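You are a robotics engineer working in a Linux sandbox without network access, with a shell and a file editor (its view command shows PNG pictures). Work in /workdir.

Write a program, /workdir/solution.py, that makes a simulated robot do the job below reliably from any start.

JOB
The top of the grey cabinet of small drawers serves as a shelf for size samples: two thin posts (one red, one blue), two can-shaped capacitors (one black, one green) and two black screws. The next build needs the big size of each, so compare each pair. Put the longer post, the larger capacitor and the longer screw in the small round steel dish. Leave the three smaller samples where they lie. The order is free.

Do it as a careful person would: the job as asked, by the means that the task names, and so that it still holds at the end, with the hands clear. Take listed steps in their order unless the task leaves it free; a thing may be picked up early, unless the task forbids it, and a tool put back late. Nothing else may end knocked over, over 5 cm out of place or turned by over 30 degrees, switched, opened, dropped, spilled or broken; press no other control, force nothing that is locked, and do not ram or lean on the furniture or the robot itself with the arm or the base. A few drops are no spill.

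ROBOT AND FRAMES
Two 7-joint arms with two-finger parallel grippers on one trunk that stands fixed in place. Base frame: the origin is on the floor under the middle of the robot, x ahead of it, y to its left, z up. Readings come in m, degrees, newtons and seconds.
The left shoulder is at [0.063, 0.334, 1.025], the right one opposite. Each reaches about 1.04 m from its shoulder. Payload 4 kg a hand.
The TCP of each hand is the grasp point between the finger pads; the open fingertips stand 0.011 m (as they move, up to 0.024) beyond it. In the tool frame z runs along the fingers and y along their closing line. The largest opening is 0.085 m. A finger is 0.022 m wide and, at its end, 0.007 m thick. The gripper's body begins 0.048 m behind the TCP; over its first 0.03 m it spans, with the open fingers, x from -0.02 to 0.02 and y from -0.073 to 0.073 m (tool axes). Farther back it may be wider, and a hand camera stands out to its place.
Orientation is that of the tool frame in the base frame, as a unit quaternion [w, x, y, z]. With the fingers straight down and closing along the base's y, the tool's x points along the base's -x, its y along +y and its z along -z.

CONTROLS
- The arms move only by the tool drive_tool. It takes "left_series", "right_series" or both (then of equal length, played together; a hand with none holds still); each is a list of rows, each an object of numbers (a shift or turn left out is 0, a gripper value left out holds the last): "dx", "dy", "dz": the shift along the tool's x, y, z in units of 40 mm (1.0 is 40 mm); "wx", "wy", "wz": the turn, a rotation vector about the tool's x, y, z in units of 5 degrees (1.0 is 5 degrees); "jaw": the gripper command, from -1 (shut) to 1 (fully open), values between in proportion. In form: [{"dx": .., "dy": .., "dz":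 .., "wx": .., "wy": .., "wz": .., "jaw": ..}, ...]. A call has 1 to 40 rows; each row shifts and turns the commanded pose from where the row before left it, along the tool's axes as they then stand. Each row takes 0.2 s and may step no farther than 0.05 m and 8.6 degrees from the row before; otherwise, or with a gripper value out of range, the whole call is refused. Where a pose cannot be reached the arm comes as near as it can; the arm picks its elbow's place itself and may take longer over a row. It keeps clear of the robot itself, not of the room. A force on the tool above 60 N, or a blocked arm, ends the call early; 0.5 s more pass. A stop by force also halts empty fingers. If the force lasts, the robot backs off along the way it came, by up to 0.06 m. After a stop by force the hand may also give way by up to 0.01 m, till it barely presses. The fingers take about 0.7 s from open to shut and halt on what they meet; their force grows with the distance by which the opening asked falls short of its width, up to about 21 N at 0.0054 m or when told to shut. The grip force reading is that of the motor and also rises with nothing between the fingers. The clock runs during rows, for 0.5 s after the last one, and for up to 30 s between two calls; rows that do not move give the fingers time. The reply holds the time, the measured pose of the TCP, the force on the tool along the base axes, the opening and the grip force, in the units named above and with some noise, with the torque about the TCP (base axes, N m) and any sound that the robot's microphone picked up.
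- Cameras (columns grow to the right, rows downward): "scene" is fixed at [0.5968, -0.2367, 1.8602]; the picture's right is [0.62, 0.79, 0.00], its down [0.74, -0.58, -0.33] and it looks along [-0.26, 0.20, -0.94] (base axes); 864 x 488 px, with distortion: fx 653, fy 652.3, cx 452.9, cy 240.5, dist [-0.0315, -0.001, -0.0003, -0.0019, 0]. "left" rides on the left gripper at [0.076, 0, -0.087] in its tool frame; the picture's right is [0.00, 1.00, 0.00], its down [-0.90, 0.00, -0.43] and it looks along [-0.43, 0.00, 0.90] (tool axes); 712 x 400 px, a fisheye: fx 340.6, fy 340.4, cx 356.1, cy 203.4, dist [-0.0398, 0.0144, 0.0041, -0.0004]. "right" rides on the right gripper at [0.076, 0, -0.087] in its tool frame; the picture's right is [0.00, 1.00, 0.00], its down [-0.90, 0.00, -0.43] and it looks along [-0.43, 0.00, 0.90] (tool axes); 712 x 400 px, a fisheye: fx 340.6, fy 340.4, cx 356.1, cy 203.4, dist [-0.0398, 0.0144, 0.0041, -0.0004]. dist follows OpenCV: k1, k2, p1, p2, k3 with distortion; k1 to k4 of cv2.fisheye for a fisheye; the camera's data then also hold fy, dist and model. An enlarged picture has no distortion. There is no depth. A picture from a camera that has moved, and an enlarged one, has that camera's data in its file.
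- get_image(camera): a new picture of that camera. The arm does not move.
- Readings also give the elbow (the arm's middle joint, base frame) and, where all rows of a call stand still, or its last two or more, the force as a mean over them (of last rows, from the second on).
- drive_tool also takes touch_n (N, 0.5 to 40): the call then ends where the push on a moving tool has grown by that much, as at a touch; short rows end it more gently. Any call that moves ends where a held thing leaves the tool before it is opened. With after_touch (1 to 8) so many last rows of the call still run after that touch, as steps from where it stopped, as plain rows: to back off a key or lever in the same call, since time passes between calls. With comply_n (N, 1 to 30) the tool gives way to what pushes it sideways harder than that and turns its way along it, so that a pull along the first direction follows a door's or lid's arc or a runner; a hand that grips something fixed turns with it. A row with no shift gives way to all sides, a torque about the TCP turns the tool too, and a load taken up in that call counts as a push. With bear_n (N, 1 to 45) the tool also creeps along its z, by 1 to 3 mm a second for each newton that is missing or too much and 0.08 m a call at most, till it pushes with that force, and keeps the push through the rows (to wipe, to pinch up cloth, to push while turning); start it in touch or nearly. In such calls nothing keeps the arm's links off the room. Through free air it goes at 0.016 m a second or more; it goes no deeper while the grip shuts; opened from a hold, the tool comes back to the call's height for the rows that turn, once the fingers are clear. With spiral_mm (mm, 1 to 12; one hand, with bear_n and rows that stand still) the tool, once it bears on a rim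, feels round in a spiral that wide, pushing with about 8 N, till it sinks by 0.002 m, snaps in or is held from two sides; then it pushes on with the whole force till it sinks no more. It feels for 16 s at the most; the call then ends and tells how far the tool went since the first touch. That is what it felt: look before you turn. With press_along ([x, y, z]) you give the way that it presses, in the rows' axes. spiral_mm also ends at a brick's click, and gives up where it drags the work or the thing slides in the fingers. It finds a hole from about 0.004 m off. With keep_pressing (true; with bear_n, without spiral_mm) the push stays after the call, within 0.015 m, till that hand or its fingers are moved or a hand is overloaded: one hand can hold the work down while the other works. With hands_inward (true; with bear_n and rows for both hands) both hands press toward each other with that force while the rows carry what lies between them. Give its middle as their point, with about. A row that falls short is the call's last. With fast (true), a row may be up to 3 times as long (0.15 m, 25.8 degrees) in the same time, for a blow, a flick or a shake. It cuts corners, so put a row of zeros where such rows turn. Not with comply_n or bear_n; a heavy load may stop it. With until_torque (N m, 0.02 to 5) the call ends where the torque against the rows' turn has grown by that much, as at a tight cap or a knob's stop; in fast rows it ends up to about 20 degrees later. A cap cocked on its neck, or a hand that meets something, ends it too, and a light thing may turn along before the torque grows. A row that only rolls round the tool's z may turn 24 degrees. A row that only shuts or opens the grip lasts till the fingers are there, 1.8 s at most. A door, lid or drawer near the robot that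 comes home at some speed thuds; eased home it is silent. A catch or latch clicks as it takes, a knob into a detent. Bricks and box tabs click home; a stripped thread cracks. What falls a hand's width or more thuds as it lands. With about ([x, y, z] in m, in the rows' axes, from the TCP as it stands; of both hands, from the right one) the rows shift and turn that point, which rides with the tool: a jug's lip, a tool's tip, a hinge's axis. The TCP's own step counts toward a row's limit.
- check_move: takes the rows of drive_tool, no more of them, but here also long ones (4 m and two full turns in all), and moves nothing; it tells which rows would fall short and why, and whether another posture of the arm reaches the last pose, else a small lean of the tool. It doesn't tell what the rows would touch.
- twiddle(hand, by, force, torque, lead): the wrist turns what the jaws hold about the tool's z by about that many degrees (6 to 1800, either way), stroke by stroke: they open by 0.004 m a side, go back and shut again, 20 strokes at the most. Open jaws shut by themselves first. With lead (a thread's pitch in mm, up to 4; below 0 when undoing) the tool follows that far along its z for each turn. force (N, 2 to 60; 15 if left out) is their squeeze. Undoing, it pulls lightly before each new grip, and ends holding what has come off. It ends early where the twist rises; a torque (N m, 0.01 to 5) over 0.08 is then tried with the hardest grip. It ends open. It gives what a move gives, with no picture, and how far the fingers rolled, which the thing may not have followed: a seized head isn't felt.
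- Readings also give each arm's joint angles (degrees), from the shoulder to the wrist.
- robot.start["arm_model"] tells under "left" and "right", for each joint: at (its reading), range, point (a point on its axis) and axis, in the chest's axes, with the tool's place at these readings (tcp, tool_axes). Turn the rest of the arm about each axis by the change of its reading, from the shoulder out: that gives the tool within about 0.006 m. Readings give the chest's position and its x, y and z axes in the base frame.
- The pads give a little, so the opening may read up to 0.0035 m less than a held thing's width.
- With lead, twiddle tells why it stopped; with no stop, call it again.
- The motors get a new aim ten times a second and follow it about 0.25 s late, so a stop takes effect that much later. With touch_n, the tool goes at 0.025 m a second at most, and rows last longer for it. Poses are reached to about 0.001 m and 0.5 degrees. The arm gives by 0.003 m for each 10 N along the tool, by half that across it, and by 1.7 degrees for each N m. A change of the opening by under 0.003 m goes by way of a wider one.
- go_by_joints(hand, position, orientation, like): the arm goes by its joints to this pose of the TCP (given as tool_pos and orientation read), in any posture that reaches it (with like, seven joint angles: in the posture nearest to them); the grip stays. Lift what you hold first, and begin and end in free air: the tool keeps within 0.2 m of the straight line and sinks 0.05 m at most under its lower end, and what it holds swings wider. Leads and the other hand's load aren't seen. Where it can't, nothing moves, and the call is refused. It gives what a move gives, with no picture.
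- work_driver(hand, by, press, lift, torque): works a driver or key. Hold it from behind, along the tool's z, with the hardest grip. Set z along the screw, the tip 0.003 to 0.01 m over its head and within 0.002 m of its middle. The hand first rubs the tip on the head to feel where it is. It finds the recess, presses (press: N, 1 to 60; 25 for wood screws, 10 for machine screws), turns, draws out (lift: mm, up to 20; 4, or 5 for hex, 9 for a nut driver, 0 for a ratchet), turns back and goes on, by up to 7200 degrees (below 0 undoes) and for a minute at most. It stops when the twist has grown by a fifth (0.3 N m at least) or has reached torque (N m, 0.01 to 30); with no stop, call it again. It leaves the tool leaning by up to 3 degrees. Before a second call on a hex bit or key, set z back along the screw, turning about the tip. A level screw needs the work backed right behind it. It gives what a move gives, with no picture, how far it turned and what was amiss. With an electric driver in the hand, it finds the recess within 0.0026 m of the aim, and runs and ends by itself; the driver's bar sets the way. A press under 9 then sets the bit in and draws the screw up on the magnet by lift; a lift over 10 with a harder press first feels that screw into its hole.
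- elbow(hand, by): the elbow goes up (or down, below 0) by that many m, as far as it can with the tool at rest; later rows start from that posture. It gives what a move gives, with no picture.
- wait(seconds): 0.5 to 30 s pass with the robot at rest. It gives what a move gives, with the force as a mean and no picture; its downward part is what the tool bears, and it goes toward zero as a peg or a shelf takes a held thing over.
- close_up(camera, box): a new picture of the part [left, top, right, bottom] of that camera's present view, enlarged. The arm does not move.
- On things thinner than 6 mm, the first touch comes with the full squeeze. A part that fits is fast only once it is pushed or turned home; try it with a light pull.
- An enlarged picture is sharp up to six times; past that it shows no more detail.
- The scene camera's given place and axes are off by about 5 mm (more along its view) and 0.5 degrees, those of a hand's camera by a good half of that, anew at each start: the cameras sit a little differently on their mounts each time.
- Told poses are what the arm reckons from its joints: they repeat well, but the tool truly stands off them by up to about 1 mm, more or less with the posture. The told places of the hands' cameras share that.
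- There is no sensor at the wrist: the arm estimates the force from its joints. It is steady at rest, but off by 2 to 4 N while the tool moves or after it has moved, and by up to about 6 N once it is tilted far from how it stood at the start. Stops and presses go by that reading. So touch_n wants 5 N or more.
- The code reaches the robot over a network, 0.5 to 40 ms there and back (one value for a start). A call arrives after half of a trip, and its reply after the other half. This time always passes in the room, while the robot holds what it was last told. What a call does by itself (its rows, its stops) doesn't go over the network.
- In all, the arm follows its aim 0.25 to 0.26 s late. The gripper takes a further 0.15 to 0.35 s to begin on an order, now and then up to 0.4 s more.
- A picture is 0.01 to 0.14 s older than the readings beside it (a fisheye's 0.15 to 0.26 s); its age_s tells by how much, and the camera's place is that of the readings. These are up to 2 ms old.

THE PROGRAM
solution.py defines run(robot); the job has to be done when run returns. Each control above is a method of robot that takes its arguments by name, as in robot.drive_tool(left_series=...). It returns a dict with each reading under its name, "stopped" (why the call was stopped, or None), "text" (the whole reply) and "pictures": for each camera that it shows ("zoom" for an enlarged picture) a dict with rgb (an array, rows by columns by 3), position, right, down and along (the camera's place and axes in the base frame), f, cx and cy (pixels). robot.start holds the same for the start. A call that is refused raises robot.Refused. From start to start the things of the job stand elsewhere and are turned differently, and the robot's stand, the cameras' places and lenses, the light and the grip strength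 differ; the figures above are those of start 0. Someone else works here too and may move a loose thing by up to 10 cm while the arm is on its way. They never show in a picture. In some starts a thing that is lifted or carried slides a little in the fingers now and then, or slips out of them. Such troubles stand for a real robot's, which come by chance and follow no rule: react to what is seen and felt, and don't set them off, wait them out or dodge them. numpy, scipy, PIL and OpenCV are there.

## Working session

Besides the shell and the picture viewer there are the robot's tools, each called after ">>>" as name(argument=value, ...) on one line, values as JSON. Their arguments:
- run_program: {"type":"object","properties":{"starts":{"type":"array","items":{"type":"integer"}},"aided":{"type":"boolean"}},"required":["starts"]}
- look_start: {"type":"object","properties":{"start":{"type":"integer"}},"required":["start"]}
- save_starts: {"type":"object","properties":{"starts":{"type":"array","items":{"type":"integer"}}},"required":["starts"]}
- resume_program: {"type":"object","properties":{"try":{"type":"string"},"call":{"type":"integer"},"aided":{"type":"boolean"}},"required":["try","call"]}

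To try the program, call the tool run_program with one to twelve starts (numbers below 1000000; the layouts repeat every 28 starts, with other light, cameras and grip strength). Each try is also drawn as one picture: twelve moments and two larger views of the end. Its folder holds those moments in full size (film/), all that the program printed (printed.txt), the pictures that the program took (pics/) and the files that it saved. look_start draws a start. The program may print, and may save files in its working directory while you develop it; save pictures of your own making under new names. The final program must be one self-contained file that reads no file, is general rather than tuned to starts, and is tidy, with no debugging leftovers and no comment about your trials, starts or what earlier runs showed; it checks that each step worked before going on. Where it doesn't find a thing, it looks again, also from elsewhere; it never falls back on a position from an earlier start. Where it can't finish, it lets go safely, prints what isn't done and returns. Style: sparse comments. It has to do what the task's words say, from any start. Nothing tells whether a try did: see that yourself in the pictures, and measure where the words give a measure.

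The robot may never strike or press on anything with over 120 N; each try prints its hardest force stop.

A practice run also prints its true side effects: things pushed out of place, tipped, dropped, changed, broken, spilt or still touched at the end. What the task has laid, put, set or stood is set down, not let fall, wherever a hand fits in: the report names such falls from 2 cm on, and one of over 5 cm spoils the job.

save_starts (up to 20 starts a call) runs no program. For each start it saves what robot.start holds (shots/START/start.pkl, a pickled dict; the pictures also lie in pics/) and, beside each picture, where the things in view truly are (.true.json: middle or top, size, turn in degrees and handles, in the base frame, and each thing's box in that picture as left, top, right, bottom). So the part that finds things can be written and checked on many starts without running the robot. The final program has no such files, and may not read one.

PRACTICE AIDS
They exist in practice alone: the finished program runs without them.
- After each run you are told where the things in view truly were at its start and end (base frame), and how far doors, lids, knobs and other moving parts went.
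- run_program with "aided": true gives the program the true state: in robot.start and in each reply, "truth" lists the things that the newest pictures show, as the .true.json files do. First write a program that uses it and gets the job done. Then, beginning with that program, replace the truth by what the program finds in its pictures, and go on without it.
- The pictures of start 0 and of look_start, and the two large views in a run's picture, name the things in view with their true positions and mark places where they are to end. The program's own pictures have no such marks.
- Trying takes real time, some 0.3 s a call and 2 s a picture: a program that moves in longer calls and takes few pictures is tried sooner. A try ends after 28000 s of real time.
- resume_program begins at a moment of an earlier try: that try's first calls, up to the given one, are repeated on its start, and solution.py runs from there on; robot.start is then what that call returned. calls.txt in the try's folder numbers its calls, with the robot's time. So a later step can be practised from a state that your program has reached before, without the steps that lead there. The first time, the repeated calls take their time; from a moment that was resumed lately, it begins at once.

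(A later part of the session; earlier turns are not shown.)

```bash
cd /workdir && cat p4_job.py
```

```text
# ---------------------------------------------------------------- the job

class Job:
    def __init__(self, robot):
        self.robot = robot
        self.left, self.right = Arm(robot, 'left'), Arm(robot, 'right')
        self.samples, self.wanted, self.felt = [], [], {}
        self.shelf = self.dish = self.load = None

    def level(self, place):
        """The height of a surface: as felt, else as seen."""
        floor = self.felt.get('dish', self.dish.rim - 0.35 * self.dish.radius)
        return self.felt.get(place, {'shelf': self.shelf.z, 'dish': floor, 'bench': floor - 0.004}[place])

    @property
    def out(self):
        """The way along the shelf toward the dish."""
        return self.side * unit(self.shelf.angle + 90)

    @property
    def across(self):
        return unit(self.shelf.angle)

    @property
    def yaw(self):
        return heading(-self.out)

    def beyond(self, across, distance):
        """A place past the shelf's end on the side of the dish."""
        return self.shelf.world(across, self.side * (self.shelf.half[1] + distance))

    def others(self, sample):
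        return [s for s in self.samples if s is not sample and s.place == sample.place]

    # ---- getting about

    def clearance(self, pose, gap):
        points, radii = hand_balls(pose, gap)
        return np.min(self.shelf.distance(points) - radii)

    def travel(self, arm, goal, gap=None, height=0.09):
        """Up, over and down, at least that high above the bench, and over the cabinet if it is in the way."""
        z = max(arm.at[2], goal[2], self.level('bench') + height)
        room = [self.clearance(p, max(arm.gap, gap or 0)) for p in np.linspace(at_height(arm.at, z), at_height(goal, z), 25)]
        if min(room) < max(0.002, min(room[0], room[-1], 0.018) - 0.002):
            z = max(z, self.shelf.z + 0.06)
        self.drive(arm, at_height(arm.at, z), at_height(goal, z), goal, gap=gap)

    def drive(self, arm, *way, **options):
        stopped = arm.move(*map(arm.drawn_in, way[:-1]), way[-1], **options)
        if stopped and 'left the tool' not in stopped:
            raise Trouble(f'the {arm.side} arm was {stopped}')

    def park(self, arm):
        aside = 0.15 * np.sign(arm.shoulder[1])
        pose = arm.stance(arm.shoulder[:2] + [0.28, aside], self.shelf.z + 0.1, self.yaw if arm is self.main else 0, 0)
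        if arm.tangled:
            clear = shifted(arm.at, 0.12 * unit(heading(pose[:2] - arm.at[:2])))
            with suppress(Trouble):
                self.drive(arm, at_height(clear, self.shelf.z + 0.17))
            if arm.at[2] < self.shelf.z + 0.08:
                raise Trouble(f'the {arm.side} arm does not get clear')
            arm.swing(raised(pose, 0.07))
        if np.linalg.norm(pose[:3] - arm.at[:3]) > 0.02:
            self.travel(arm, pose, gap=0)

    def watch(self, arm, xy, z, half, height, aside=0.0):
        """Take the hand to where the square shows ahead of the fingers."""
        for back, inward, lean in product((0.015, 0.04, 0.08, 0.13, 0.2), (0, 0.05, 0.1), (25, 35, 45, 10)):
            spot = xy + (half + back) * self.out + (aside - inward) * self.across
            pose = arm.stance(spot, z + height, self.yaw, lean)
            if arm.reaches(pose) and self.clearance(pose, 0) > 0.012:
                self.travel(arm, pose, gap=None if self.load else 0)
                arm.calibrate()
                return True
        return False

    # ---- finding the shelf, the samples and the dish

    def get_bearings(self):
        pics = list(self.robot.start['pictures'].values())
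        for ahead, aside in ((0.08, 0.06), (-0.03, 0.14), (0.14, 0.0), (0.0, 0.0)):
            self.dish = locate_dish([TopView(pic, (0.55, 0.0), 0.75, 0.6, 0.002) for pic in pics])
            seed = locate_samples(pics, self.dish.rim) if self.dish else None
            if seed is not None:
                self.side = 1 if self.dish.xy[1] > seed[1] else -1
                self.main, self.helper = (self.left, self.right)[::self.side]
                self.shelf = Shelf(seed[:2], np.array([0.15, 0.3]), 0.0, seed[2])
                if self.survey_shelf(seed) and self.survey_dish():
                    return
            for arm in (self.left, self.right):
                goal = shifted(arm.home, (ahead, aside * np.sign(arm.shoulder[1])))
                arm.move(at_height(arm.at, goal[2]), goal, gap=0)
            pics = [self.robot.get_image(camera=c)['pictures'][c] for c in ('scene', 'left', 'right')]
        raise Trouble('the six samples and the dish could not be made out')

    def overview(self, xy, points):
        pose = self.helper.stance(xy - 0.06 * self.across, self.shelf.z + 0.145, self.shelf.angle, 12)
        self.travel(self.helper, pose, gap=0)
        self.helper.calibrate()
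        return self.helper.look(points)

    def survey_shelf(self, seed):
        """Outline the shelf, measure the samples from two places and pick the bigger of each pair."""
        self.park(self.main)
        wide = self.overview(seed[:2], square(seed, seed[2], 0.3))
        shelf = outline(wide, seed, seed[2])
        if not shelf:
            return False
        self.shelf, sightings = shelf, []
        corners = [[*shelf.world(*c), shelf.z] for c in vertices(np.array([-shelf.half - 0.01, shelf.half + 0.01]))]
        for across, along in ((0, 0.05), (0, -0.05), (0.04, 0), (-0.04, 0.1), (-0.04, -0.1)):
            pic = self.overview(shelf.world(across, self.side * along), corners)
            view = TopView(pic, shelf.xy, shelf.z + 0.003, shelf.half[1], 0.0004)
            pairs = measure_pairs(view, shelf)
            if pairs:
                sightings.append([(s, view.ray(s.xy)) for pair in pairs.values() for s in pair])
            if len(sightings) == 2:
                break
        else:
            return False
        z = np.median([meet(a, b)[0][2] - s.width / 2 for (s, a), (_, b) in zip(*sightings)])
        self.shelf = outline(wide, seed, z) or Shelf(shelf.xy, shelf.half, shelf.angle, z)
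        for s, (eye, way) in sightings[1]:
            scale = (eye[2] - z - s.width / 2) / (eye[2] - view.z)
            s.xy, s.length, s.width = eye[:2] + scale * (s.xy - eye[:2]), scale * s.length, scale * s.width
        self.samples = [s for s, _ in sightings[1]]
        self.wanted = [pairs[name][1] for name in LANES]
        for name, (small, big) in pairs.items():
            big.name = name
            print(f'{name}: {big.colour} {1000 * big.length:.0f} mm against {small.colour} {1000 * small.length:.0f} mm')
        self.park(self.helper)
        return True

    def survey_dish(self):
        views = []
        for aside in (0.06, -0.06, 0.0, -0.12):
            if self.watch(self.main, self.dish.xy, self.dish.rim, 0.07, 0.14, aside):
                pic = self.main.look(square(self.dish.xy, self.dish.rim, 0.14))
                views.append(TopView(pic, self.dish.xy, self.dish.rim, 0.16, 0.0007))
            dish = locate_dish(views)
            if dish:
                self.dish = dish
                return True
        return False

    def see_dish(self, half=0.07):
        """Bring the dish's place up to date from where the hand is."""
        dish = self.dish
        view = TopView(self.main.look(square(dish.xy, dish.rim, half)), dish.xy, dish.rim, half, 0.0006)
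        found = [xy for xy, radius, _ in find_circles(view, [dish.radius]) if abs(radius - dish.radius) < 0.004]
        if found:
            for s in self.samples:
                if s.place == 'dish':
                    s.xy = s.xy + found[0] - dish.xy
            dish.xy = found[0]
        return bool(found)

    def over_dish(self):
        """Whether the hand, which hides most of the rim when it is low, still has the dish round it."""
        view = self.main.view(self.dish.xy, self.dish.rim, 0.05)
        inside = view.seen & (apart(view.grid, self.dish.xy) < self.dish.radius - 0.005)
        return np.sum(view.wood() * inside) < 0.3 * inside.sum()

    def find_dish(self):
        for half, height, aside in ((0.06, 0.08, 0), (0.15, 0.16, 0), (0.15, 0.2, -0.08), (0.2, 0.28, 0.06)):
            if self.watch(self.main, self.dish.xy, self.dish.rim, half, height, aside) and self.see_dish(half + 0.04):
                return
        raise Trouble('the dish is not to be seen')

    # ---- finding a sample again

    def allowed(self, view, sample, place):
        """Where in the view the sample may be taken to lie."""
        from_dish = apart(view.grid, self.dish.xy) - self.dish.radius
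        if place == 'dish':
            return from_dish < -0.003
        if place == 'bench':
            on_wood = cv2.dilate(cv2.blur(view.wood(), view.square(0.01).shape), view.square(0.024)) > 0.7
            return on_wood & (from_dish > 0) & (self.shelf.inset(view.grid) < 0.002)
        alike = [s for s in self.samples if s is not sample and s.colour == sample.colour and s.place == place]
        return np.all([self.shelf.inset(view.grid) > 0] + [s.distance(view.grid) > 0.002 for s in alike], 0)

    def sight(self, arm, sample, place, xy, half):
        """Look for the sample from where the hand is; the view if it is there."""
        view = arm.view(xy, self.level(place) + sample.width / 2, half)
        found = find_sample(view, sample, self.allowed(view, sample, place))
        if found:
            sample.xy, sample.angle, sample.place = *found, place
        return view if found else None

    def inspect(self, arm, sample, aside=0.0):
        """A close look at the sample's last known place; the view if it is there."""
        place = sample.place
        xy = self.dish.xy if place == 'dish' else sample.xy
        if not self.watch(arm, xy, self.level(place), 0.04, 0.045 if place == 'shelf' else 0.09, aside):
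            return None
        if place != 'shelf' and apart(xy, self.dish.xy) < 0.1 and not self.see_dish() and place == 'dish':
            self.find_dish()
        return self.sight(arm, sample, place, self.dish.xy if place == 'dish' else xy, 0.045 if place == 'dish' else 0.07)

    def search(self, sample):
        """Go over the shelf, the dish and the bench, the likeliest places first."""
        shelf, last, last_place = self.shelf, sample.xy, sample.place
        spots = [('shelf', shelf.world(0, v)) for v in np.linspace(-1, 1, 3) * (shelf.half[1] - 0.08)]
        spots += [('bench', self.beyond(u, d)) for u in (-0.09, 0.07, 0.2) for d in (0.08, 0.24, 0.4)]
        spots += [('bench', shelf.world(-shelf.half[0] - 0.06, self.side * v)) for v in (0.14, -0.02)]
        spots += [('dish', self.dish.xy)]
        spots.sort(key=lambda spot: apart(spot[1], last) + 0.5 * abs(self.level(spot[0]) - self.level(last_place)))
        for aside, (place, xy) in product((0.0, -0.07), spots):
            height = 0.1 if place == 'shelf' else 0.28
            if place == 'dish':
                sample.place = place
            elif not (self.watch(self.main, xy, self.level(place), 0.1, height, aside)
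                      and self.sight(self.main, sample, place, xy, 0.115)):
                continue
            view = self.inspect(self.main, sample, aside / 2) or self.inspect(self.main, sample, 0.03)
            if view:
                return view
        sample.xy, sample.place = last, last_place
        raise Trouble(f'the {sample.name} is not to be seen')

    # ---- picking up

    def obstacles(self, sample, view):
        """What lies round the sample, as rows of x, y, z, radius."""
        z, rows = self.level(sample.place), [np.zeros((0, 4))]
        for s in self.others(sample):
            if apart(s.xy, sample.xy) < 0.06 and s.place == 'shelf':
                found = find_sample(view, s, s.distance(view.grid) < 0.006)
                if found and apart(found[0], s.xy) < 0.006:
                    s.xy, s.angle = found
            rows.append(np.column_stack([s.spine(), np.tile([z + s.width / 2, s.width / 2 + 0.0005], (13, 1))]))
        if sample.place == 'bench':
            rim = self.dish.xy + self.dish.radius * unit(np.arange(0, 360, 4)).T
            rows.append(np.column_stack([rim, np.tile([self.dish.rim, 0.001], (len(rim), 1))]))
            clutter = cv2.morphologyEx(((view.wood() < 0.3) & view.seen).astype(np.uint8), cv2.MORPH_OPEN, view.square(0.003))
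            points = view.grid[::12, ::12][clutter[::12, ::12] > 0]
            points = points[(sample.distance(points) > 0.005) & (self.shelf.inset(points) < -0.006)
                            & (apart(points, self.dish.xy) > self.dish.radius + 0.008)]
            rows += [np.column_stack([points, np.tile([z + h, 0.002], (len(points), 1))]) for h in (0.003, 0.015, 0.03)]
        return np.concatenate(rows)

    def grips(self, arm, sample):
        """Ways to take the sample, across it or by its ends, with how awkward each is."""
        z, reach = self.level(sample.place), sample.length / 2 - 0.004
        kinds = [(0, sample.width, margin, along, 4 * (0.02 - margin) / 0.02 + 2 * abs(along) / reach)
                 for margin in (0.02, 0.011, 0.006) for along in np.linspace(-reach, reach, 5)]
        kinds += [(skew, sample.width, 0.02, 0, 4) for skew in (-20, 20)]
        kinds += [(90, sample.length, margin, 0, 7 - 200 * margin) for margin in (0.016, 0.008)]
        for (turn, width, margin, along, cost), flip, lean in product(kinds, (0, 180), (25, 35, 45, 10, -10, -25, -35)):
            yaw = sample.angle + turn + flip
            heel = min(0.006, 0.001 / np.tan(np.radians(abs(lean)))) * np.sign(lean)
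            pose = arm.stance(sample.xy + along * unit(sample.angle) - heel * unit(yaw), z, yaw, lean)
            cost += abs(lean - (10 if turn == 90 else 26)) / 16 + abs(wrap(yaw - self.yaw)) / 60
            yield cost, Grip(pose, lean, width, width + margin)

    def plan(self, arm, sample, obstacles):
        """The plainest grip that leaves room round the fingers, else the one with the most; None if out of reach."""
        best, least = None, np.inf
        for cost, grip in sorted(self.grips(arm, sample), key=lambda g: g[0]):
            if cost >= least:
                break
            if not (arm.reaches(grip.pose) and arm.reaches(raised(grip.pose, 0.03))):
                continue
            if sample.place == 'bench' and self.clearance(grip.pose, grip.gap) < 0.003:
                continue
            points = (obstacles[:, :3] - grip.pose[:3]) @ axes(grip.pose)
            room = [box_distance(points, *box) for box in hand_boxes(grip.gap, grip.width)]
            room += [np.linalg.norm(points - ball[:3], axis=1) - ball[3] for ball in BALLS]
            grip.room = np.min(room - obstacles[:, 3], initial=0.004)
            cost += 1000 * (0.004 - grip.room) + 3000 * max(0, 0.0015 - grip.room)
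            if cost < least:
                best, least = grip, cost
        return best

    def drift(self, arm, sample, grip):
        """How far the sample now lies from where it was, along the closing line; None if it has been moved."""
        xy, angle = sample.xy, sample.angle
        if not self.sight(arm, sample, sample.place, xy, 0.04):
            return None
        along, drift = basis(grip.pose[3]) @ (sample.xy - xy)
        stayed = abs(along) < 0.007 and abs(drift) < 0.005 and abs(wrap(sample.angle - angle, 180)) < 12
        return drift * unit(grip.pose[3] + 90) if stayed else None

    def pick(self, arm, sample, grip, checked):
        """Feel down round the sample, shut and lift; whether it is held."""
        pose, lift = grip.pose, 0.025 if sample.place == 'shelf' else 0.045
        self.travel(arm, raised(pose, 0.025 if sample.place == 'shelf' else 0.09), gap=grip.gap)
        if sample.place == 'bench' and arm.move(raised(pose, 0.03), step=0.005, touch_n=10):
            arm.rise(0.04)
            return False
        drift = self.drift(arm, sample, grip) if checked else np.zeros(2)
        if drift is None or np.linalg.norm(arm.at[:2] - pose[:2]) > 0.008:
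            return False
        pose = shifted(pose, drift)
        arm.move(raised(pose, 0.008 if sample.place in self.felt else 0.016), step=0.008)
        if not arm.feel(raised(pose, -0.022)) or (checked and self.drift(arm, sample, grip) is None):
            arm.rise(lift)
            return False
        surface = lowest(arm.at)[2] + shortfall(grip.gap) + 0.0007
        # The tips have to stay on the surface as they shut, or they ride over a thin thing.
        growth = shortfall(grip.gap) - shortfall(grip.width)
        if growth > 0.0012:
            arm.rise(growth)
        if grip.gap > grip.width + 0.01:
            arm.move(gap=grip.width + 0.004)
        arm.move(gap=0)
        if not arm.holding or arm.gap > grip.width + 0.005:
            print(f'the fingers missed the {sample.name}')
            self.let_go(arm, grip.gap)
            return False
        self.load = Load(arm, arm.at, unit(arm.at[3]) @ (sample.xy - lowest(arm.at)[:2]))
        arm.rise(lift)
        if arm.holding:
            self.felt[sample.place] = min(surface, self.felt.get(sample.place, np.inf))
        return arm.holding

    # ---- carrying and setting down

    def let_go(self, arm, gap=None):
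        arm.move(gap=gap or arm.gap + 0.005)
        self.load = None
        arm.rise(0.035)

    def set_down(self, arm, pose):
        self.travel(arm, raised(pose, 0.025), height=0.04)
        arm.feel(raised(pose, -0.015))
        arm.rise(0.001)
        self.let_go(arm)

    def bring_nearer(self, sample):
        """Lay what the helper holds on a free spot of the shelf that the main arm reaches."""
        arm, shelf = self.helper, self.shelf
        spots = [shelf.world(u, self.side * v) for v in (0.0, 0.04, -0.04, 0.08, -0.08) for u in (-0.035, 0.0, 0.035)]
        for xy in spots:
            pose = shifted(self.load.pose, xy - sample.xy)
            if arm.reaches(raised(pose, 0.03)) and all(s.distance(xy) > 0.04 for s in self.others(sample)):
                break
        else:
            raise Trouble(f'no free spot on the shelf for the {sample.name}')
        self.set_down(arm, pose)
        sample.xy = xy

    def leave_shelf(self, sample, lean):
        """Carry low along a free lane, then down to the bench clear of the cabinet and of the dish."""
        arm, shelf = self.main, self.shelf
        start = lowest(arm.at)[:2]
        u, v = shelf.local(start)

        def lane(across):
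            return [start, shelf.world(across, v + 0.03 * self.side), self.beyond(across, 0.04)]

        def cost(across):
            points = np.concatenate([np.linspace(a, b, 30) for a, b in zip(lane(across), lane(across)[1:])])
            return 0.1 * abs(across - u) - min([0.02] + [s.distance(points).min() for s in self.others(sample)])

        _, entry, end = lane(min(np.linspace(-1, 1, 9) * (shelf.half[0] - 0.035), key=cost))
        spots = sorted((self.beyond(a, d) for a in (-0.02, -0.06, 0.03) for d in (0.13, 0.17, 0.21, 0.26)),
                       key=lambda xy: apart(xy, self.beyond(-0.02, 0.17)))
        spot = next((xy for xy in spots if apart(xy, self.dish.xy) > 0.09), spots[0])
        end, middle, low = (arm.stance(xy, z, self.yaw, lean) for xy, z in (
            (end, shelf.z + 0.025), (0.3 * end + 0.7 * spot, shelf.z), (spot, self.dish.rim + 0.03)))
        lift = 0.025 if np.abs(end[3:] - arm.at[3:]).max() > 45 else 0
        self.drive(arm, raised(shifted(arm.at, entry - start), lift), raised(end, lift), middle, low, step=0.04)

    def put_in_dish(self, sample, grip):
        arm, dish = self.main, self.dish
        lean = np.clip(abs(grip.lean), 25, 45)
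        if sample.place == 'shelf':
            self.leave_shelf(sample, lean)
        aim = -0.7 * self.load.ahead * unit(self.yaw) + (grip.width < sample.length) * LANES[sample.name] * self.across
        for _ in range(6):
            if arm.holding:
                self.travel(arm, arm.stance(dish.xy + aim, dish.rim + 0.025, self.yaw, lean), height=0.04)
            if not arm.holding:
                return
            before = dish.xy
            if not self.see_dish():
                self.find_dish()
            if apart(before, dish.xy) > 0.01 or lowest(arm.at)[2] > dish.rim + 0.035:
                continue
            pose = arm.stance(dish.xy + aim, self.level('dish'), self.yaw, lean)
            crowded = 'dish' in self.felt and not LANES[sample.name]
            self.drive(arm, at_height(pose, arm.at[2]), raised(pose, 0.018), step=0.012)
            touched = arm.feel(raised(pose, 0.005 if crowded else -0.022))
            if not arm.holding:
                return
            if (touched or crowded) and self.over_dish():
                if touched:
                    self.felt['dish'] = min(lowest(arm.at)[2] + 0.0007, self.felt.get('dish', np.inf))
                    arm.rise(0.001)
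                self.let_go(arm)
                sample.place, sample.xy = 'dish', dish.xy + aim
                return
            arm.rise(0.04)
        raise Trouble(f'the {sample.name} could not be set down in the dish')

    def note_slip(self, arm, sample):
        """Take the sample to lie under the hand, unless that is still near where it was picked up."""
        print(f'the {sample.name} left the fingers')
        self.load, tip = None, lowest(arm.at)
        if tip[2] < self.shelf.z - 0.02 or self.shelf.inset(tip[:2]) < -0.1:
            sample.place, sample.xy = 'dish' if apart(tip, self.dish.xy) < self.dish.radius else 'bench', tip[:2]
        if tip[2] < self.level(sample.place) + 0.02:
            arm.rise(0.03)

    def fetch(self, sample):
        """Work on the sample until it is seen in the dish."""
        misses = 0
        for _ in range(14):
            if self.main.tangled:
                self.park(self.main)
            before = sample.xy
            view = self.inspect(self.main, sample) or self.search(sample)
            if sample.place == 'dish':
                return
            misses = 0 if apart(before, sample.xy) > 0.005 else misses
            obstacles = self.obstacles(sample, view)
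            arm, grip = self.main, self.plan(self.main, sample, obstacles)
            if sample.place == 'shelf' and (not grip or grip.room < 0):
                other = self.plan(self.helper, sample, obstacles)
                if other and (not grip or other.room > grip.room + 0.002):
                    arm, grip = self.helper, other
                    self.park(self.main)
            if not grip:
                raise Trouble(f'no hand gets at the {sample.name}')
            if not self.pick(arm, sample, grip, checked=misses < 2):
                misses += 1
            elif arm is self.main:
                self.put_in_dish(sample, grip)
            else:
                self.bring_nearer(sample)
            if self.load:
                self.note_slip(arm, sample)
            self.park(self.helper)
        raise Trouble(f'the {sample.name} could not be brought to the dish')

    def withdraw(self):
        """Put back what a hand still holds, and park both."""
        if self.load and self.load.arm.holding:
            arm = self.load.arm
            try:
                self.set_down(arm, self.load.pose)
            except Trouble:
                arm.move(at_height(arm.at, self.level('bench') - 0.02), step=0.005, touch_n=6)
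                self.let_go(arm)
        self.load = None
        if self.shelf:
            self.park(self.helper)
            self.park(self.main)

    def missing(self):
        """The wanted samples that do not show in the dish."""
        self.find_dish()
        left = [s for s in self.wanted if not self.sight(self.main, s, 'dish', self.dish.xy, 0.045)]
        return [s for s in left if s.place != 'dish' or not self.inspect(self.main, s, -0.03)]


def run(robot):
    job, undone = Job(robot), list(LANES)

    def attempt(step, *arguments):
        try:
            return step(*arguments)
        except (Trouble, robot.Refused) as trouble:
            print(trouble)
            if step != job.withdraw:
                attempt(job.withdraw)

    attempt(job.get_bearings)
    todo = job.wanted
    for _ in range(3):
        for sample in todo:
            attempt(job.fetch, sample)
        if todo:
            left = attempt(job.missing)
            todo = todo if left is None else left
            undone = [s.name for s in todo]
    attempt(job.withdraw)
    print('not done: no bigger ' + ', '.join(undone) + ' seen in the dish' if undone else 'all three are in the dish')
```

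```bash
cd /workdir && cat dev_tail.py && cat looks.py && cat stats.py && cat brief.sh && ls runs | tail -20 && ls runs/015_start37 runs/015_start37/film
```

```text
import pickle as _pk, time as _tm, traceback as _tb
_LOG, _DATA, _T = [], [], {}
def _f(x):
    if isinstance(x, np.ndarray): return str(np.round(x, 4).tolist()) if x.size < 8 else 'arr'
    if isinstance(x, (float, np.floating)): return '%.4f' % x
    if isinstance(x, Sample): return f'<{x.name} {x.place} {_f(x.xy)} {wrap(x.angle, 180):.0f}>'
    if isinstance(x, Arm): return x.side
    if isinstance(x, Grip): return f'<grip {_f(x.pose)} w{x.width:.4f} gap{x.gap:.4f} room{x.room:.4f}>'
    if isinstance(x, TopView): return 'view'
    if isinstance(x, (list, tuple)): return '[' + ' '.join(map(_f, x)) + ']'
    return str(x)[:150]
def _wrap(cls, name, after=None):
    f = getattr(cls, name)
    def g(self, *a, **k):
        try:
            r = f(self, *a, **k)
        except Exception as e:
            _LOG.append(f'{name} {_f(a)} RAISED {e!r}'); raise
        _LOG.append(after(self, a, k, r) if after else f'{name} {_f(a)} -> {_f(r)}')
        return r
    setattr(cls, name, g)
_read = Arm.read
def _rd(self, reply):
    self.reply = reply; _read(self, reply)
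Arm.read = _rd
def _mv(s, a, k, r):
    e = np.round((s.at - a[-1]) * [1e3, 1e3, 1e3, 1, 1, 1], 1).tolist() if a else ''
    R = s.reply; snd = [l[:200] for l in R['text'].split('\n') if any(w in l for w in ('sound', 'heard', 'short', 'reach', 'limit'))]
    return f"  {s.side[0]} t{R['time_s']} at {np.round(s.at, 3).tolist()} err {e} gap {s.gap} F {R[s.side + '_force']} {'J%s ' % np.round(R[s.side + '_joint angles']).astype(int).tolist() if s.tangled else ''}{(r or '')[:90]} {snd or ''}"
_wrap(Arm, 'move', _mv)
def _lk(s, a, k, r):
    _DATA.append(dict(pic={q: v for q, v in r.items() if q not in ('rgb', 'free')}, at=s.at, axes=s.axes, gap=s.gap, side=s.side,
                      png=cv2.imencode('.png', r['rgb'])[1]))
    return f'  look #{len(_DATA) - 1}'
_wrap(Arm, 'look', _lk)
_wrap(Job, 'survey_shelf', lambda s, a, k, r: f'survey_shelf {_f(a)} {r} {s.shelf} ' + ' '.join(f'{x.colour}{_f(x.xy)}{x.length:.4f}x{x.width:.4f}' for x in s.samples))
_wrap(Job, 'survey_dish', lambda s, a, k, r: f'survey_dish {r} {s.dish} offsets {s.main.offset} {s.helper.offset}')
_wrap(Job, 'see_dish', lambda s, a, k, r: f'see_dish {r} {_f(s.dish.xy)}')
_wrap(Job, 'pick', lambda s, a, k, r: f'pick {_f(a[1])} -> {r} felt ' + str({q: round(float(v), 4) for q, v in s.felt.items()}))
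for _n in ('sight', 'search', 'plan', 'put_in_dish', 'bring_nearer', 'note_slip', 'fetch', 'missing', 'find_dish', 'over_dish', 'withdraw'):
    _wrap(Job, _n)
_run = run
def run(robot):
    t = _tm.process_time()
    try:
        _run(robot)
    except Exception:
        print(_tb.format_exc()[-600:])
    finally:
        _LOG.append('cpu %.0f' % (_tm.process_time() - t))
        open('log.txt', 'w').write('\n'.join(_LOG) + '\n')
        _pk.dump(_DATA, open('looks.pkl', 'wb'))
import pickle, sys, cv2, numpy as np
import clean as C
def load(run):
    L = pickle.load(open(f'runs/{run}/looks.pkl', 'rb'))
    def get(i):
        d = L[i]; p = dict(d['pic']); p['rgb'] = cv2.imdecode(d['png'], 1)
        p['free'] = C.free_of_hand(p, d['at'][:3], d['axes'], d['gap']); p['at'] = d['at']; return p
    get.n = len(L)
    return get
def sheet(ims, labels, out='v/m.png', cols=3, size=330):
    tiles = []
    for im, l in zip(ims, labels):
        if im.ndim == 2: im = np.dstack([np.clip(im * 255, 0, 255).astype(np.uint8)] * 3)
        k = size / max(im.shape[:2]); im = cv2.resize(im, None, fx=k, fy=k, interpolation=cv2.INTER_AREA)
        t = np.zeros((size, size, 3), np.uint8); t[:im.shape[0], :im.shape[1]] = im[:size, :size, ::-1]
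        cv2.putText(t, str(l), (4, 14), 0, 0.45, (0, 255, 255), 1); tiles.append(t)
    while len(tiles) % cols: tiles.append(np.zeros_like(tiles[0]))
    cv2.imwrite(out, np.vstack([np.hstack(tiles[i:i + cols]) for i in range(0, len(tiles), cols)]))
if __name__ == '__main__':
    g = load(sys.argv[1]); idx = [int(a) for a in sys.argv[2:]]
    sheet([g(i)['rgb'] for i in idx], idx, cols=min(3, len(idx)), size=420 if len(idx) < 3 else 330)
"""stats.py RUN: one line for each start of a run, from the dev log."""
import sys, glob, re
for d in sorted(glob.glob(f'runs/{sys.argv[1]}_start*'), key=lambda d: int(d.split('start')[1])):
    ev, name, place, pg, moved = [], '', '', 0, None
    for l in open(d + '/log.txt'):
        if l.startswith('plan'):
            name, place = l.split()[2][1:4], l.split()[3]
            m = re.search(r'grip \[([^\]]*)\] w([\d.]+) gap([\d.]+) room([-\d.]+)', l)
            if m:
                p = [float(v) for v in m[1].split(',')]
                ev.append(f"{l.split()[1][1]}:{name}@{place[0]}" + (f"[yaw{p[3]:.0f} w{1e3*float(m[2]):.0f} room{1e3*float(m[4]):.1f}]" if place != 'shelf' or float(m[4]) < 0.004 else ''))
            else: ev.append(f'noplan:{name}')
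        elif re.match(r'  [lr] t', l):
            g = float(re.search(r'gap ([\d.e-]+)', l)[1]); at = [float(v) for v in re.search(r'at \[([^\]]*)\]', l)[1].split(',')]
            if 'left the tool' in l and pg > 0.001: ev.append('LOST(%.2f %.2f %.2f)' % tuple(at[:3]))
            if 'N' in l.split('stopped')[-1] and 'stopped' in l and 'as much' not in l and 'left the' not in l: ev.append('STOP')
            pg = g
        elif l.startswith('pick') and '-> False' in l: ev.append('miss')
        elif l.startswith('search'): ev.append('search' + ('!' if 'RAISED' in l else ''))
        elif l.startswith('over_dish') and 'False' in l: ev.append('notover')
        elif l.startswith('see_dish False'): ev.append('nodish')
        elif l.startswith('move') and 'RAISED' in l: ev.append('SHORT')
        elif l.startswith('fetch'): ev.append('FAIL |' if 'RAISED' in l else '|')
        elif l.startswith('bring_nearer'): ev.append('relay')
    print(d[5:], ' '.join(ev), open(d + '/printed.txt').read().strip().split('\n')[-1][:40])
#!/bin/sh
# brief.sh RUN : the job-level lines of a log, and the moves that were stopped
grep -v "^  look" runs/$1/log.txt | grep -v "^  [lr] t.* F \[[^]]*\]  $" | sed 's/ (left hand)//; s/the force on the tool changed by as much.*/TOUCH/; s/; the commanded pose.*//' | cut -c1-${2:-170}
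007_start30
007_start31
007_start32
007_start33
007_start34
007_start35
008_start34
009_start0
009_start34
010_start34
011_start0
012_start0
013_start31
014_start31
015_start36
015_start37
015_start38
015_start39
015_start40
015_start41
runs/015_start37:
calls.txt
film
film.png
log.txt
looks.pkl
pics
printed.txt
solution.py

runs/015_start37/film:
00_0s.png
01_21s.png
02_37s.png
03_60s.png
04_73s.png
05_90s.png
06_104s.png
07_122s.png
08_137s.png
09_163s.png
10_183s.png
11_208s.png
```

View /workdir/runs/015_start37/film.png

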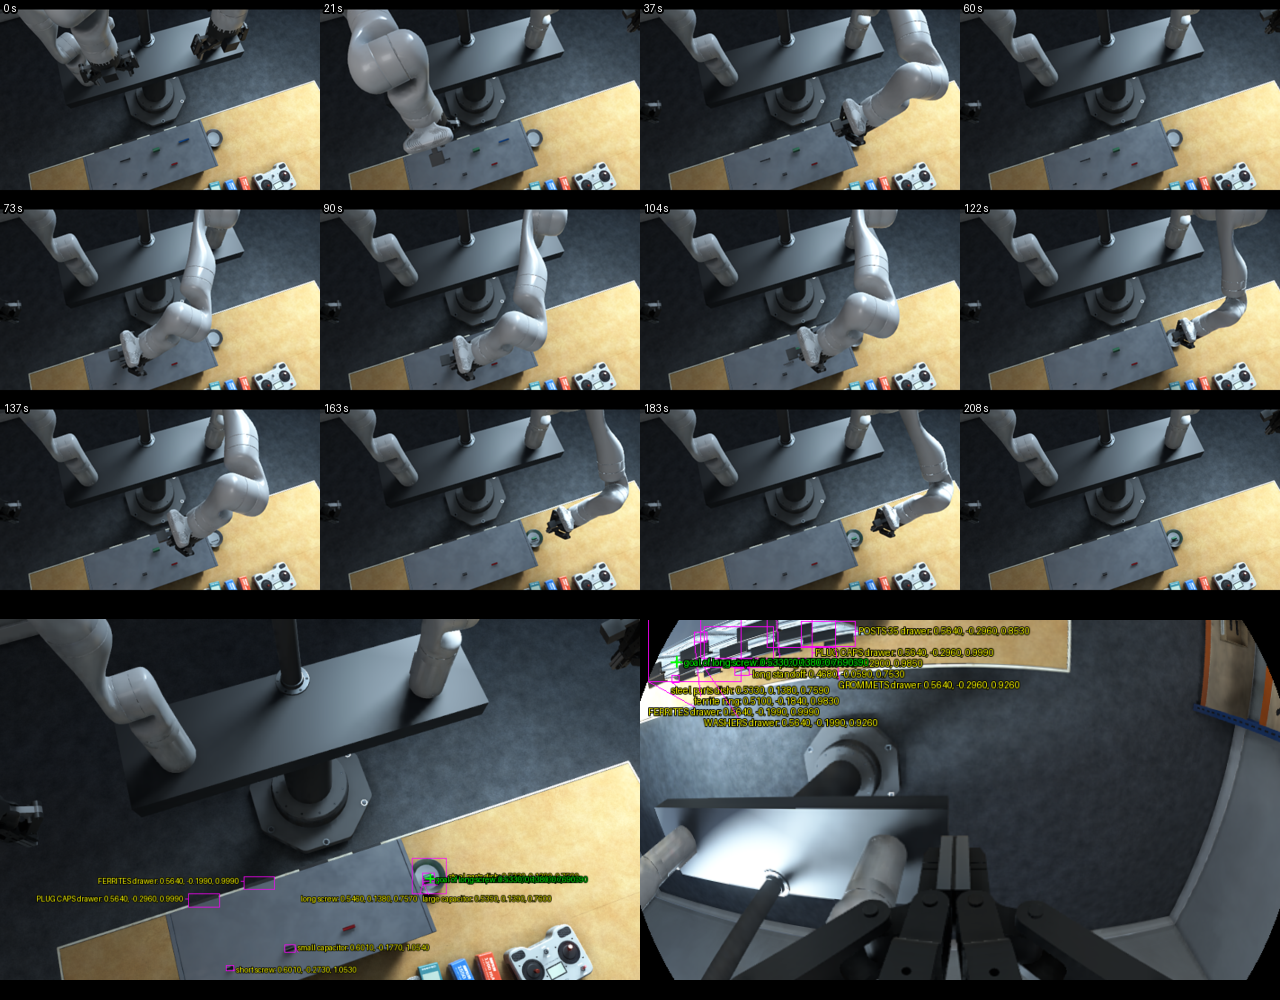

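```bash
cd /workdir && head -60 runs/015_start37/log.txt | cut -c1-220; cat runs/015_start37/printed.txt
```

```text
  l t9.6 at [0.342, 0.485, 1.157, -90.162, 0.081, 0.081] err [-0.6, 0.3, -0.1, -0.2, 0.1, 0.1] gap 0.0 F [1.6, 0.7, 0.6]  
  r t16.1 at [0.488, -0.122, 1.204, 0.0, -11.934, 0.23] err [-0.2, -0.0, -0.2, 0.0, 0.1, 0.2] gap 0.0 F [-1.3, 1.0, -0.5]  
  look #0
  look #1
  r t18.3 at [0.52, -0.099, 1.204, -0.576, -11.935, -0.17] err [-0.0, 0.3, -0.1, -0.1, 0.1, -0.3] gap 0.0 F [0.3, 0.7, 0.7]  
  look #2
  r t21.1 at [0.519, -0.2, 1.205, -0.346, -11.934, -0.079] err [0.1, -0.3, 0.3, 0.2, 0.1, -0.2] gap 0.0 F [-2.6, 0.4, -0.2]  
  look #3
  r t25.6 at [0.343, -0.485, 1.147, 0.0, -0.229, 0.115] err [-0.2, 0.1, 0.4, -0.0, -0.2, 0.1] gap 0.0 F [-1.4, -1.1, 0.0]  
survey_shelf [[0.5372, -0.1223, 1.057]] True Shelf(xy=array([ 0.56971314, -0.15127203]), half=array([0.081 , 0.1985]), angle=np.float64(0.0), z=np.float64(1.046193799677027)) red[0.6006, -0.0807]0.0208x0.0052 blue[0.5408
  l t30.4 at [0.59, 0.208, 0.914, -90.0, 0.163, 24.653] err [0.8, 0.9, 0.0, 0.0, 0.2, -0.3] gap 0.0 F [1.4, -0.7, 0.5]  
  look #4
  look #5
  l t32.9 at [0.47, 0.207, 0.914, -89.917, -0.182, 25.497] err [0.0, -0.5, -0.0, 0.1, -0.2, 0.5] gap 0.0 F [0.6, 1.1, 0.3]  
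  look #6
survey_dish True Dish(xy=array([0.53206903, 0.13547497]), radius=np.float64(0.04025797124580122), rim=np.float64(0.7637997985874748)) offsets [-0.00017526 -0.00050155 -0.00010776] [-0.00201935 -0.00199622 -0.00119557]
  l t36.8 at [0.541, 0.015, 1.095, -89.917, -0.263, 24.908] err [0.2, -1.0, -1.0, 0.1, -0.3, -0.1] gap 0.0 F [0.6, -0.1, 1.3]  ['heard: thud']
  look #7
sight [left <post shelf [0.5408, -0.0292] -90> shelf [0.5408, -0.0292] 0.0700] -> None
  l t39.3 at [0.57, 0.072, 1.151, -90.249, 0.218, 24.987] err [0.2, 0.2, 0.0, -0.2, 0.2, -0.0] gap 0.0 F [1.6, -0.5, 1.0]  
  look #8
sight [left <post shelf [0.5408, -0.0292] -90> shelf [0.5697, -0.0328] 0.1150] -> None
  l t42.1 at [0.57, -0.046, 1.151, -89.668, 0.091, 24.812] err [0.0, 0.0, 0.5, 0.3, 0.1, -0.2] gap 0.0 F [-0.4, 0.1, 0.8]  
  look #9
sight [left <post shelf [0.5408, -0.0292] -90> shelf [0.5697, -0.1513] 0.1150] -> None
  l t45.0 at [0.569, -0.164, 1.152, -90.255, -0.004, 35.128] err [-0.3, -0.4, -0.3, -0.3, -0.0, 0.1] gap 0.0 F [0.5, -0.1, 0.8]  
  look #10
sight [left <post shelf [0.5408, -0.0292] -90> shelf [0.5697, -0.2698] 0.1150] -> None
  l t49.5 at [0.429, 0.094, 1.03, -89.751, -0.054, 24.987] err [-0.2, 0.2, 0.0, 0.2, -0.1, -0.0] gap 0.0 F [1.2, -1.3, 0.6]  
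  look #11
sight [left <post bench [0.4692, -0.0622] 90> bench [0.4287, -0.0113] 0.1150] -> view
  l t53.5 at [0.369, -0.016, 0.84, -90.249, 0.136, 24.908] err [0.2, 1.2, 0.1, -0.2, 0.1, -0.1] gap 0.0 F [1.1, 0.4, -0.3]  
  look #12
sight [left <post bench [0.4698, -0.0616] 90> bench [0.4692, -0.0622] 0.0700] -> view
search [<post bench [0.4698, -0.0616] 90>] -> view
plan [left <post bench [0.4698, -0.0616] 90> arr] -> None
fetch [<post bench [0.4698, -0.0616] 90>] RAISED Trouble('no hand gets at the post')
  l t60.0 at [0.341, 0.484, 1.146, -90.0, 0.0, -0.162] err [-1.8, -0.4, -0.1, 0.0, 0.0, -0.2] gap 0.0 F [0.5, -0.7, 1.6]  
withdraw [] -> None
  l t65.6 at [0.544, -0.179, 1.099, -90.083, -0.063, 25.225] err [2.8, 0.2, 2.9, -0.1, -0.1, 0.2] gap 0.0 F [-0.1, -0.1, 1.0]  
  look #13
sight [left <screw shelf [0.5407, -0.2255] 89> shelf [0.541, -0.2246] 0.0700] -> view
plan [left <screw shelf [0.5407, -0.2255] 89> arr] -> <grip [0.5407, -0.2331, 1.0525, -90.5911, 0.3611, 34.9981] w0.0032 gap0.0232 room0.0040>
  l t68.3 at [0.541, -0.232, 1.077, -90.595, 0.346, 34.895] err [0.1, 0.6, -0.3, -0.0, -0.0, -0.1] gap 0.0228 F [1.0, 0.3, 1.5]  
  look #14
sight [left <screw shelf [0.5412, -0.2254] 88> shelf [0.5407, -0.2255] 0.0400] -> view
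  l t70.0 at [0.541, -0.234, 1.069, -90.595, 0.346, 34.895] err [0.1, -0.7, 0.2, -0.0, -0.0, -0.1] gap 0.0228 F [1.7, -0.3, 0.8]  
  l t72.7 at [0.541, -0.233, 1.056, -90.595, 0.346, 35.049] err [0.1, -0.1, 25.1, -0.0, -0.0, 0.1] gap 0.0228 F [-0.3, 0.3, 0.7] stopped in row 11 (left hand): the force on the tool changed by as much as was asked; the  
  look #15
sight [left <screw shelf [0.5408, -0.2252] 89> shelf [0.5412, -0.2254] 0.0400] -> view
  l t74.1 at [0.541, -0.233, 1.056, -90.595, 0.346, 35.049] err  gap 0.0079 F [0.2, 0.5, 0.7]  
  l t75.4 at [0.541, -0.233, 1.056, -90.595, 0.346, 35.049] err  gap 0.0026 F [0.3, 0.0, 0.2]  
  l t77.0 at [0.541, -0.233, 1.08, -90.595, 0.428, 34.972] err [0.1, 0.0, -0.4, 0.0, 0.1, -0.1] gap 0.0026 F [1.1, -0.4, -0.3]  
pick <screw shelf [0.5408, -0.2252] 89> -> True felt {'shelf': 1.0504}
  l t79.0 at [0.571, -0.056, 1.08, -89.83, -0.546, 35.075] err [21.4, -304.2, 279.8, 0.2, -0.5, 0.1] gap 0.0 F [2.4, 4.0, 1.8] stopped in row 8 (left hand): the held thing left the tool; the commanded pose is now the  
put_in_dish [<screw shelf [0.5408, -0.2252] 89> <grip [0.5407, -0.2331, 1.0525, -90.5911, 0.3611, 34.9981] w0.0032 gap0.0232 room0.0040>] -> None
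note_slip [left <screw shelf [0.5408, -0.2252] 89>] -> None
  l t81.1 at [0.537, -0.185, 1.1, -90.332, 0.563, 25.319] err [-3.3, -5.2, -0.3, -0.3, 0.6, 0.3] gap 0.0 F [0.2, 1.0, 0.2]  
  look #16
sight [left <screw shelf [0.5618, -0.2002] 87> shelf [0.5408, -0.2252] 0.0700] -> view
post: blue 37 mm against red 21 mm
screw: black 33 mm against black 12 mm
capacitor: green 23 mm against black 14 mm
no hand gets at the post
the screw left the fingers
the screw left the fingers
no hand gets at the post
no hand gets at the post
not done: no bigger post seen in the dish
```

```bash
cd /workdir; python3 stats.py 015; python3 stats.py 007
```

```text
015_start36 l:pos@s | l:scr@s LOST(0.53 -0.00 1.08) search l:scr@s LOST(0.52 -0.17 1.08) miss l:scr@s LOST(0.52 0.10 1.08) search l:scr@s | l:cap@s | search | search l:scr@b[yaw10 w32 room-8.1] miss l:scr@b[yaw10 w32 room-7.5] miss l:scr@b[yaw3 w32 room-8.1] miss l:scr@b[yaw15 w32 room-6.6] miss l:scr@b[yaw18 w32 room-6.1] miss l:scr@b[yaw18 w32 room-6.1] miss l:scr@b[yaw18 w32 room-6.1] miss search l:scr@b[yaw1 w32 room-7.7] miss l:scr@b[yaw3 w32 room-8.1] miss l:scr@b[yaw3 w32 room-7.6] miss l:scr@b[yaw6 w32 room-8.6] miss l:scr@b[yaw-74 w3 room-8.1] miss l:scr@b[yaw-71 w3 room-7.7] miss l:scr@b[yaw18 w32 room-7.0] miss FAIL | not done: no bigger screw seen in the di
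015_start37 search noplan:pos FAIL | l:scr@s LOST(0.57 -0.06 1.08) l:scr@s LOST(0.57 -0.01 1.08) search l:scr@s | l:cap@s | noplan:pos FAIL | noplan:pos FAIL | not done: no bigger post seen in the dis
015_start38 l:pos@s LOST(0.45 0.24 1.03) search l:pos@b[yaw-1 w37 room-1.9] miss l:pos@b[yaw1 w37 room-3.2] miss l:pos@b[yaw-0 w37 room-2.4] | l:scr@s miss l:scr@s miss l:scr@s nodish nodish nodish nodish nodish FAIL | l:cap@s nodish nodish nodish nodish SHORT FAIL | LOST(0.44 -0.13 1.08) nodish nodish nodish nodish nodish nodish nodish FAIL | nodish nodish nodish nodish search! FAIL | l:cap@s SHORT FAIL | nodish nodish nodish nodish nodish nodish nodish FAIL | nodish nodish nodish nodish FAIL | l:cap@s SHORT FAIL | nodish nodish nodish not done: no bigger post, screw, capacit
015_start39 l:pos@s | l:scr@s | l:cap@s | all three are in the dish
015_start40 l:pos@s | l:scr@s | l:cap@s | all three are in the dish
015_start41 l:pos@s | l:scr@s | l:cap@s LOST(0.43 0.07 1.07) search l:cap@s | all three are in the dish
007_start30 l:pos@s | l:scr@s miss l:scr@s | l:cap@s | all three are in the dish
007_start31 l:pos@s | l:scr@s miss l:scr@s miss l:scr@s LOST(0.44 -0.28 1.06) miss l:scr@s miss l:scr@s miss l:scr@s LOST(0.46 0.14 0.96) l:scr@b[yaw-14 w3 room4.0] miss l:scr@b[yaw-13 w3 room4.0] miss l:scr@b[yaw-11 w3 room4.0] miss l:scr@b[yaw-10 w3 room4.0] miss l:scr@b[yaw-13 w3 room4.0] miss l:scr@b[yaw-14 w3 room4.0] miss l:scr@b[yaw-15 w3 room4.0] miss l:scr@b[yaw-14 w3 room4.0] miss FAIL | l:cap@s | l:scr@b[yaw-11 w3 room4.0] miss l:scr@b[yaw-12 w3 room4.0] miss l:scr@b[yaw-10 w3 room4.0] miss l:scr@b[yaw-8 w3 room4.0] LOST(0.47 0.13 0.76) miss l:scr@b[yaw-6 w3 room4.0] LOST(0.47 0.13 0.75) miss l:scr@b[yaw3 w3 room4.0] miss l:scr@b[yaw5 w3 room4.0] miss l:scr@b[yaw6 w3 room4.0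] LOST(0.47 0.11 0.76) miss l:scr@b[yaw8 w3 room4.0] LOST(0.42 0.27 0.80) nodish l:scr@b[yaw5 w3 room-2.0] miss l:scr@b[yaw-64 w3 room4.0] nodish nodish FAIL | not done: no bigger post, screw seen in 
007_start32 l:pos@s LOST(0.50 0.14 1.05) search l:pos@b[yaw-90 w6 room4.0] nodish nodish nodish | l:scr@s miss l:scr@s LOST(0.51 0.09 1.07) search l:scr@s miss l:scr@s | l:cap@s LOST(0.43 0.12 0.80) | all three are in the dish
007_start33 l:pos@s | l:scr@s miss l:scr@s miss l:scr@s miss l:scr@s miss l:scr@s LOST(0.55 0.18 1.03) l:scr@b[yaw-26 w33 room4.0] | l:cap@s | all three are in the dish
007_start34 l:pos@s | l:scr@s | l:cap@s | all three are in the dish
007_start35 l:pos@s | l:scr@s miss l:scr@s miss l:scr@s miss l:scr@s miss l:scr@s miss l:scr@s | l:cap@s | all three are in the dish
```

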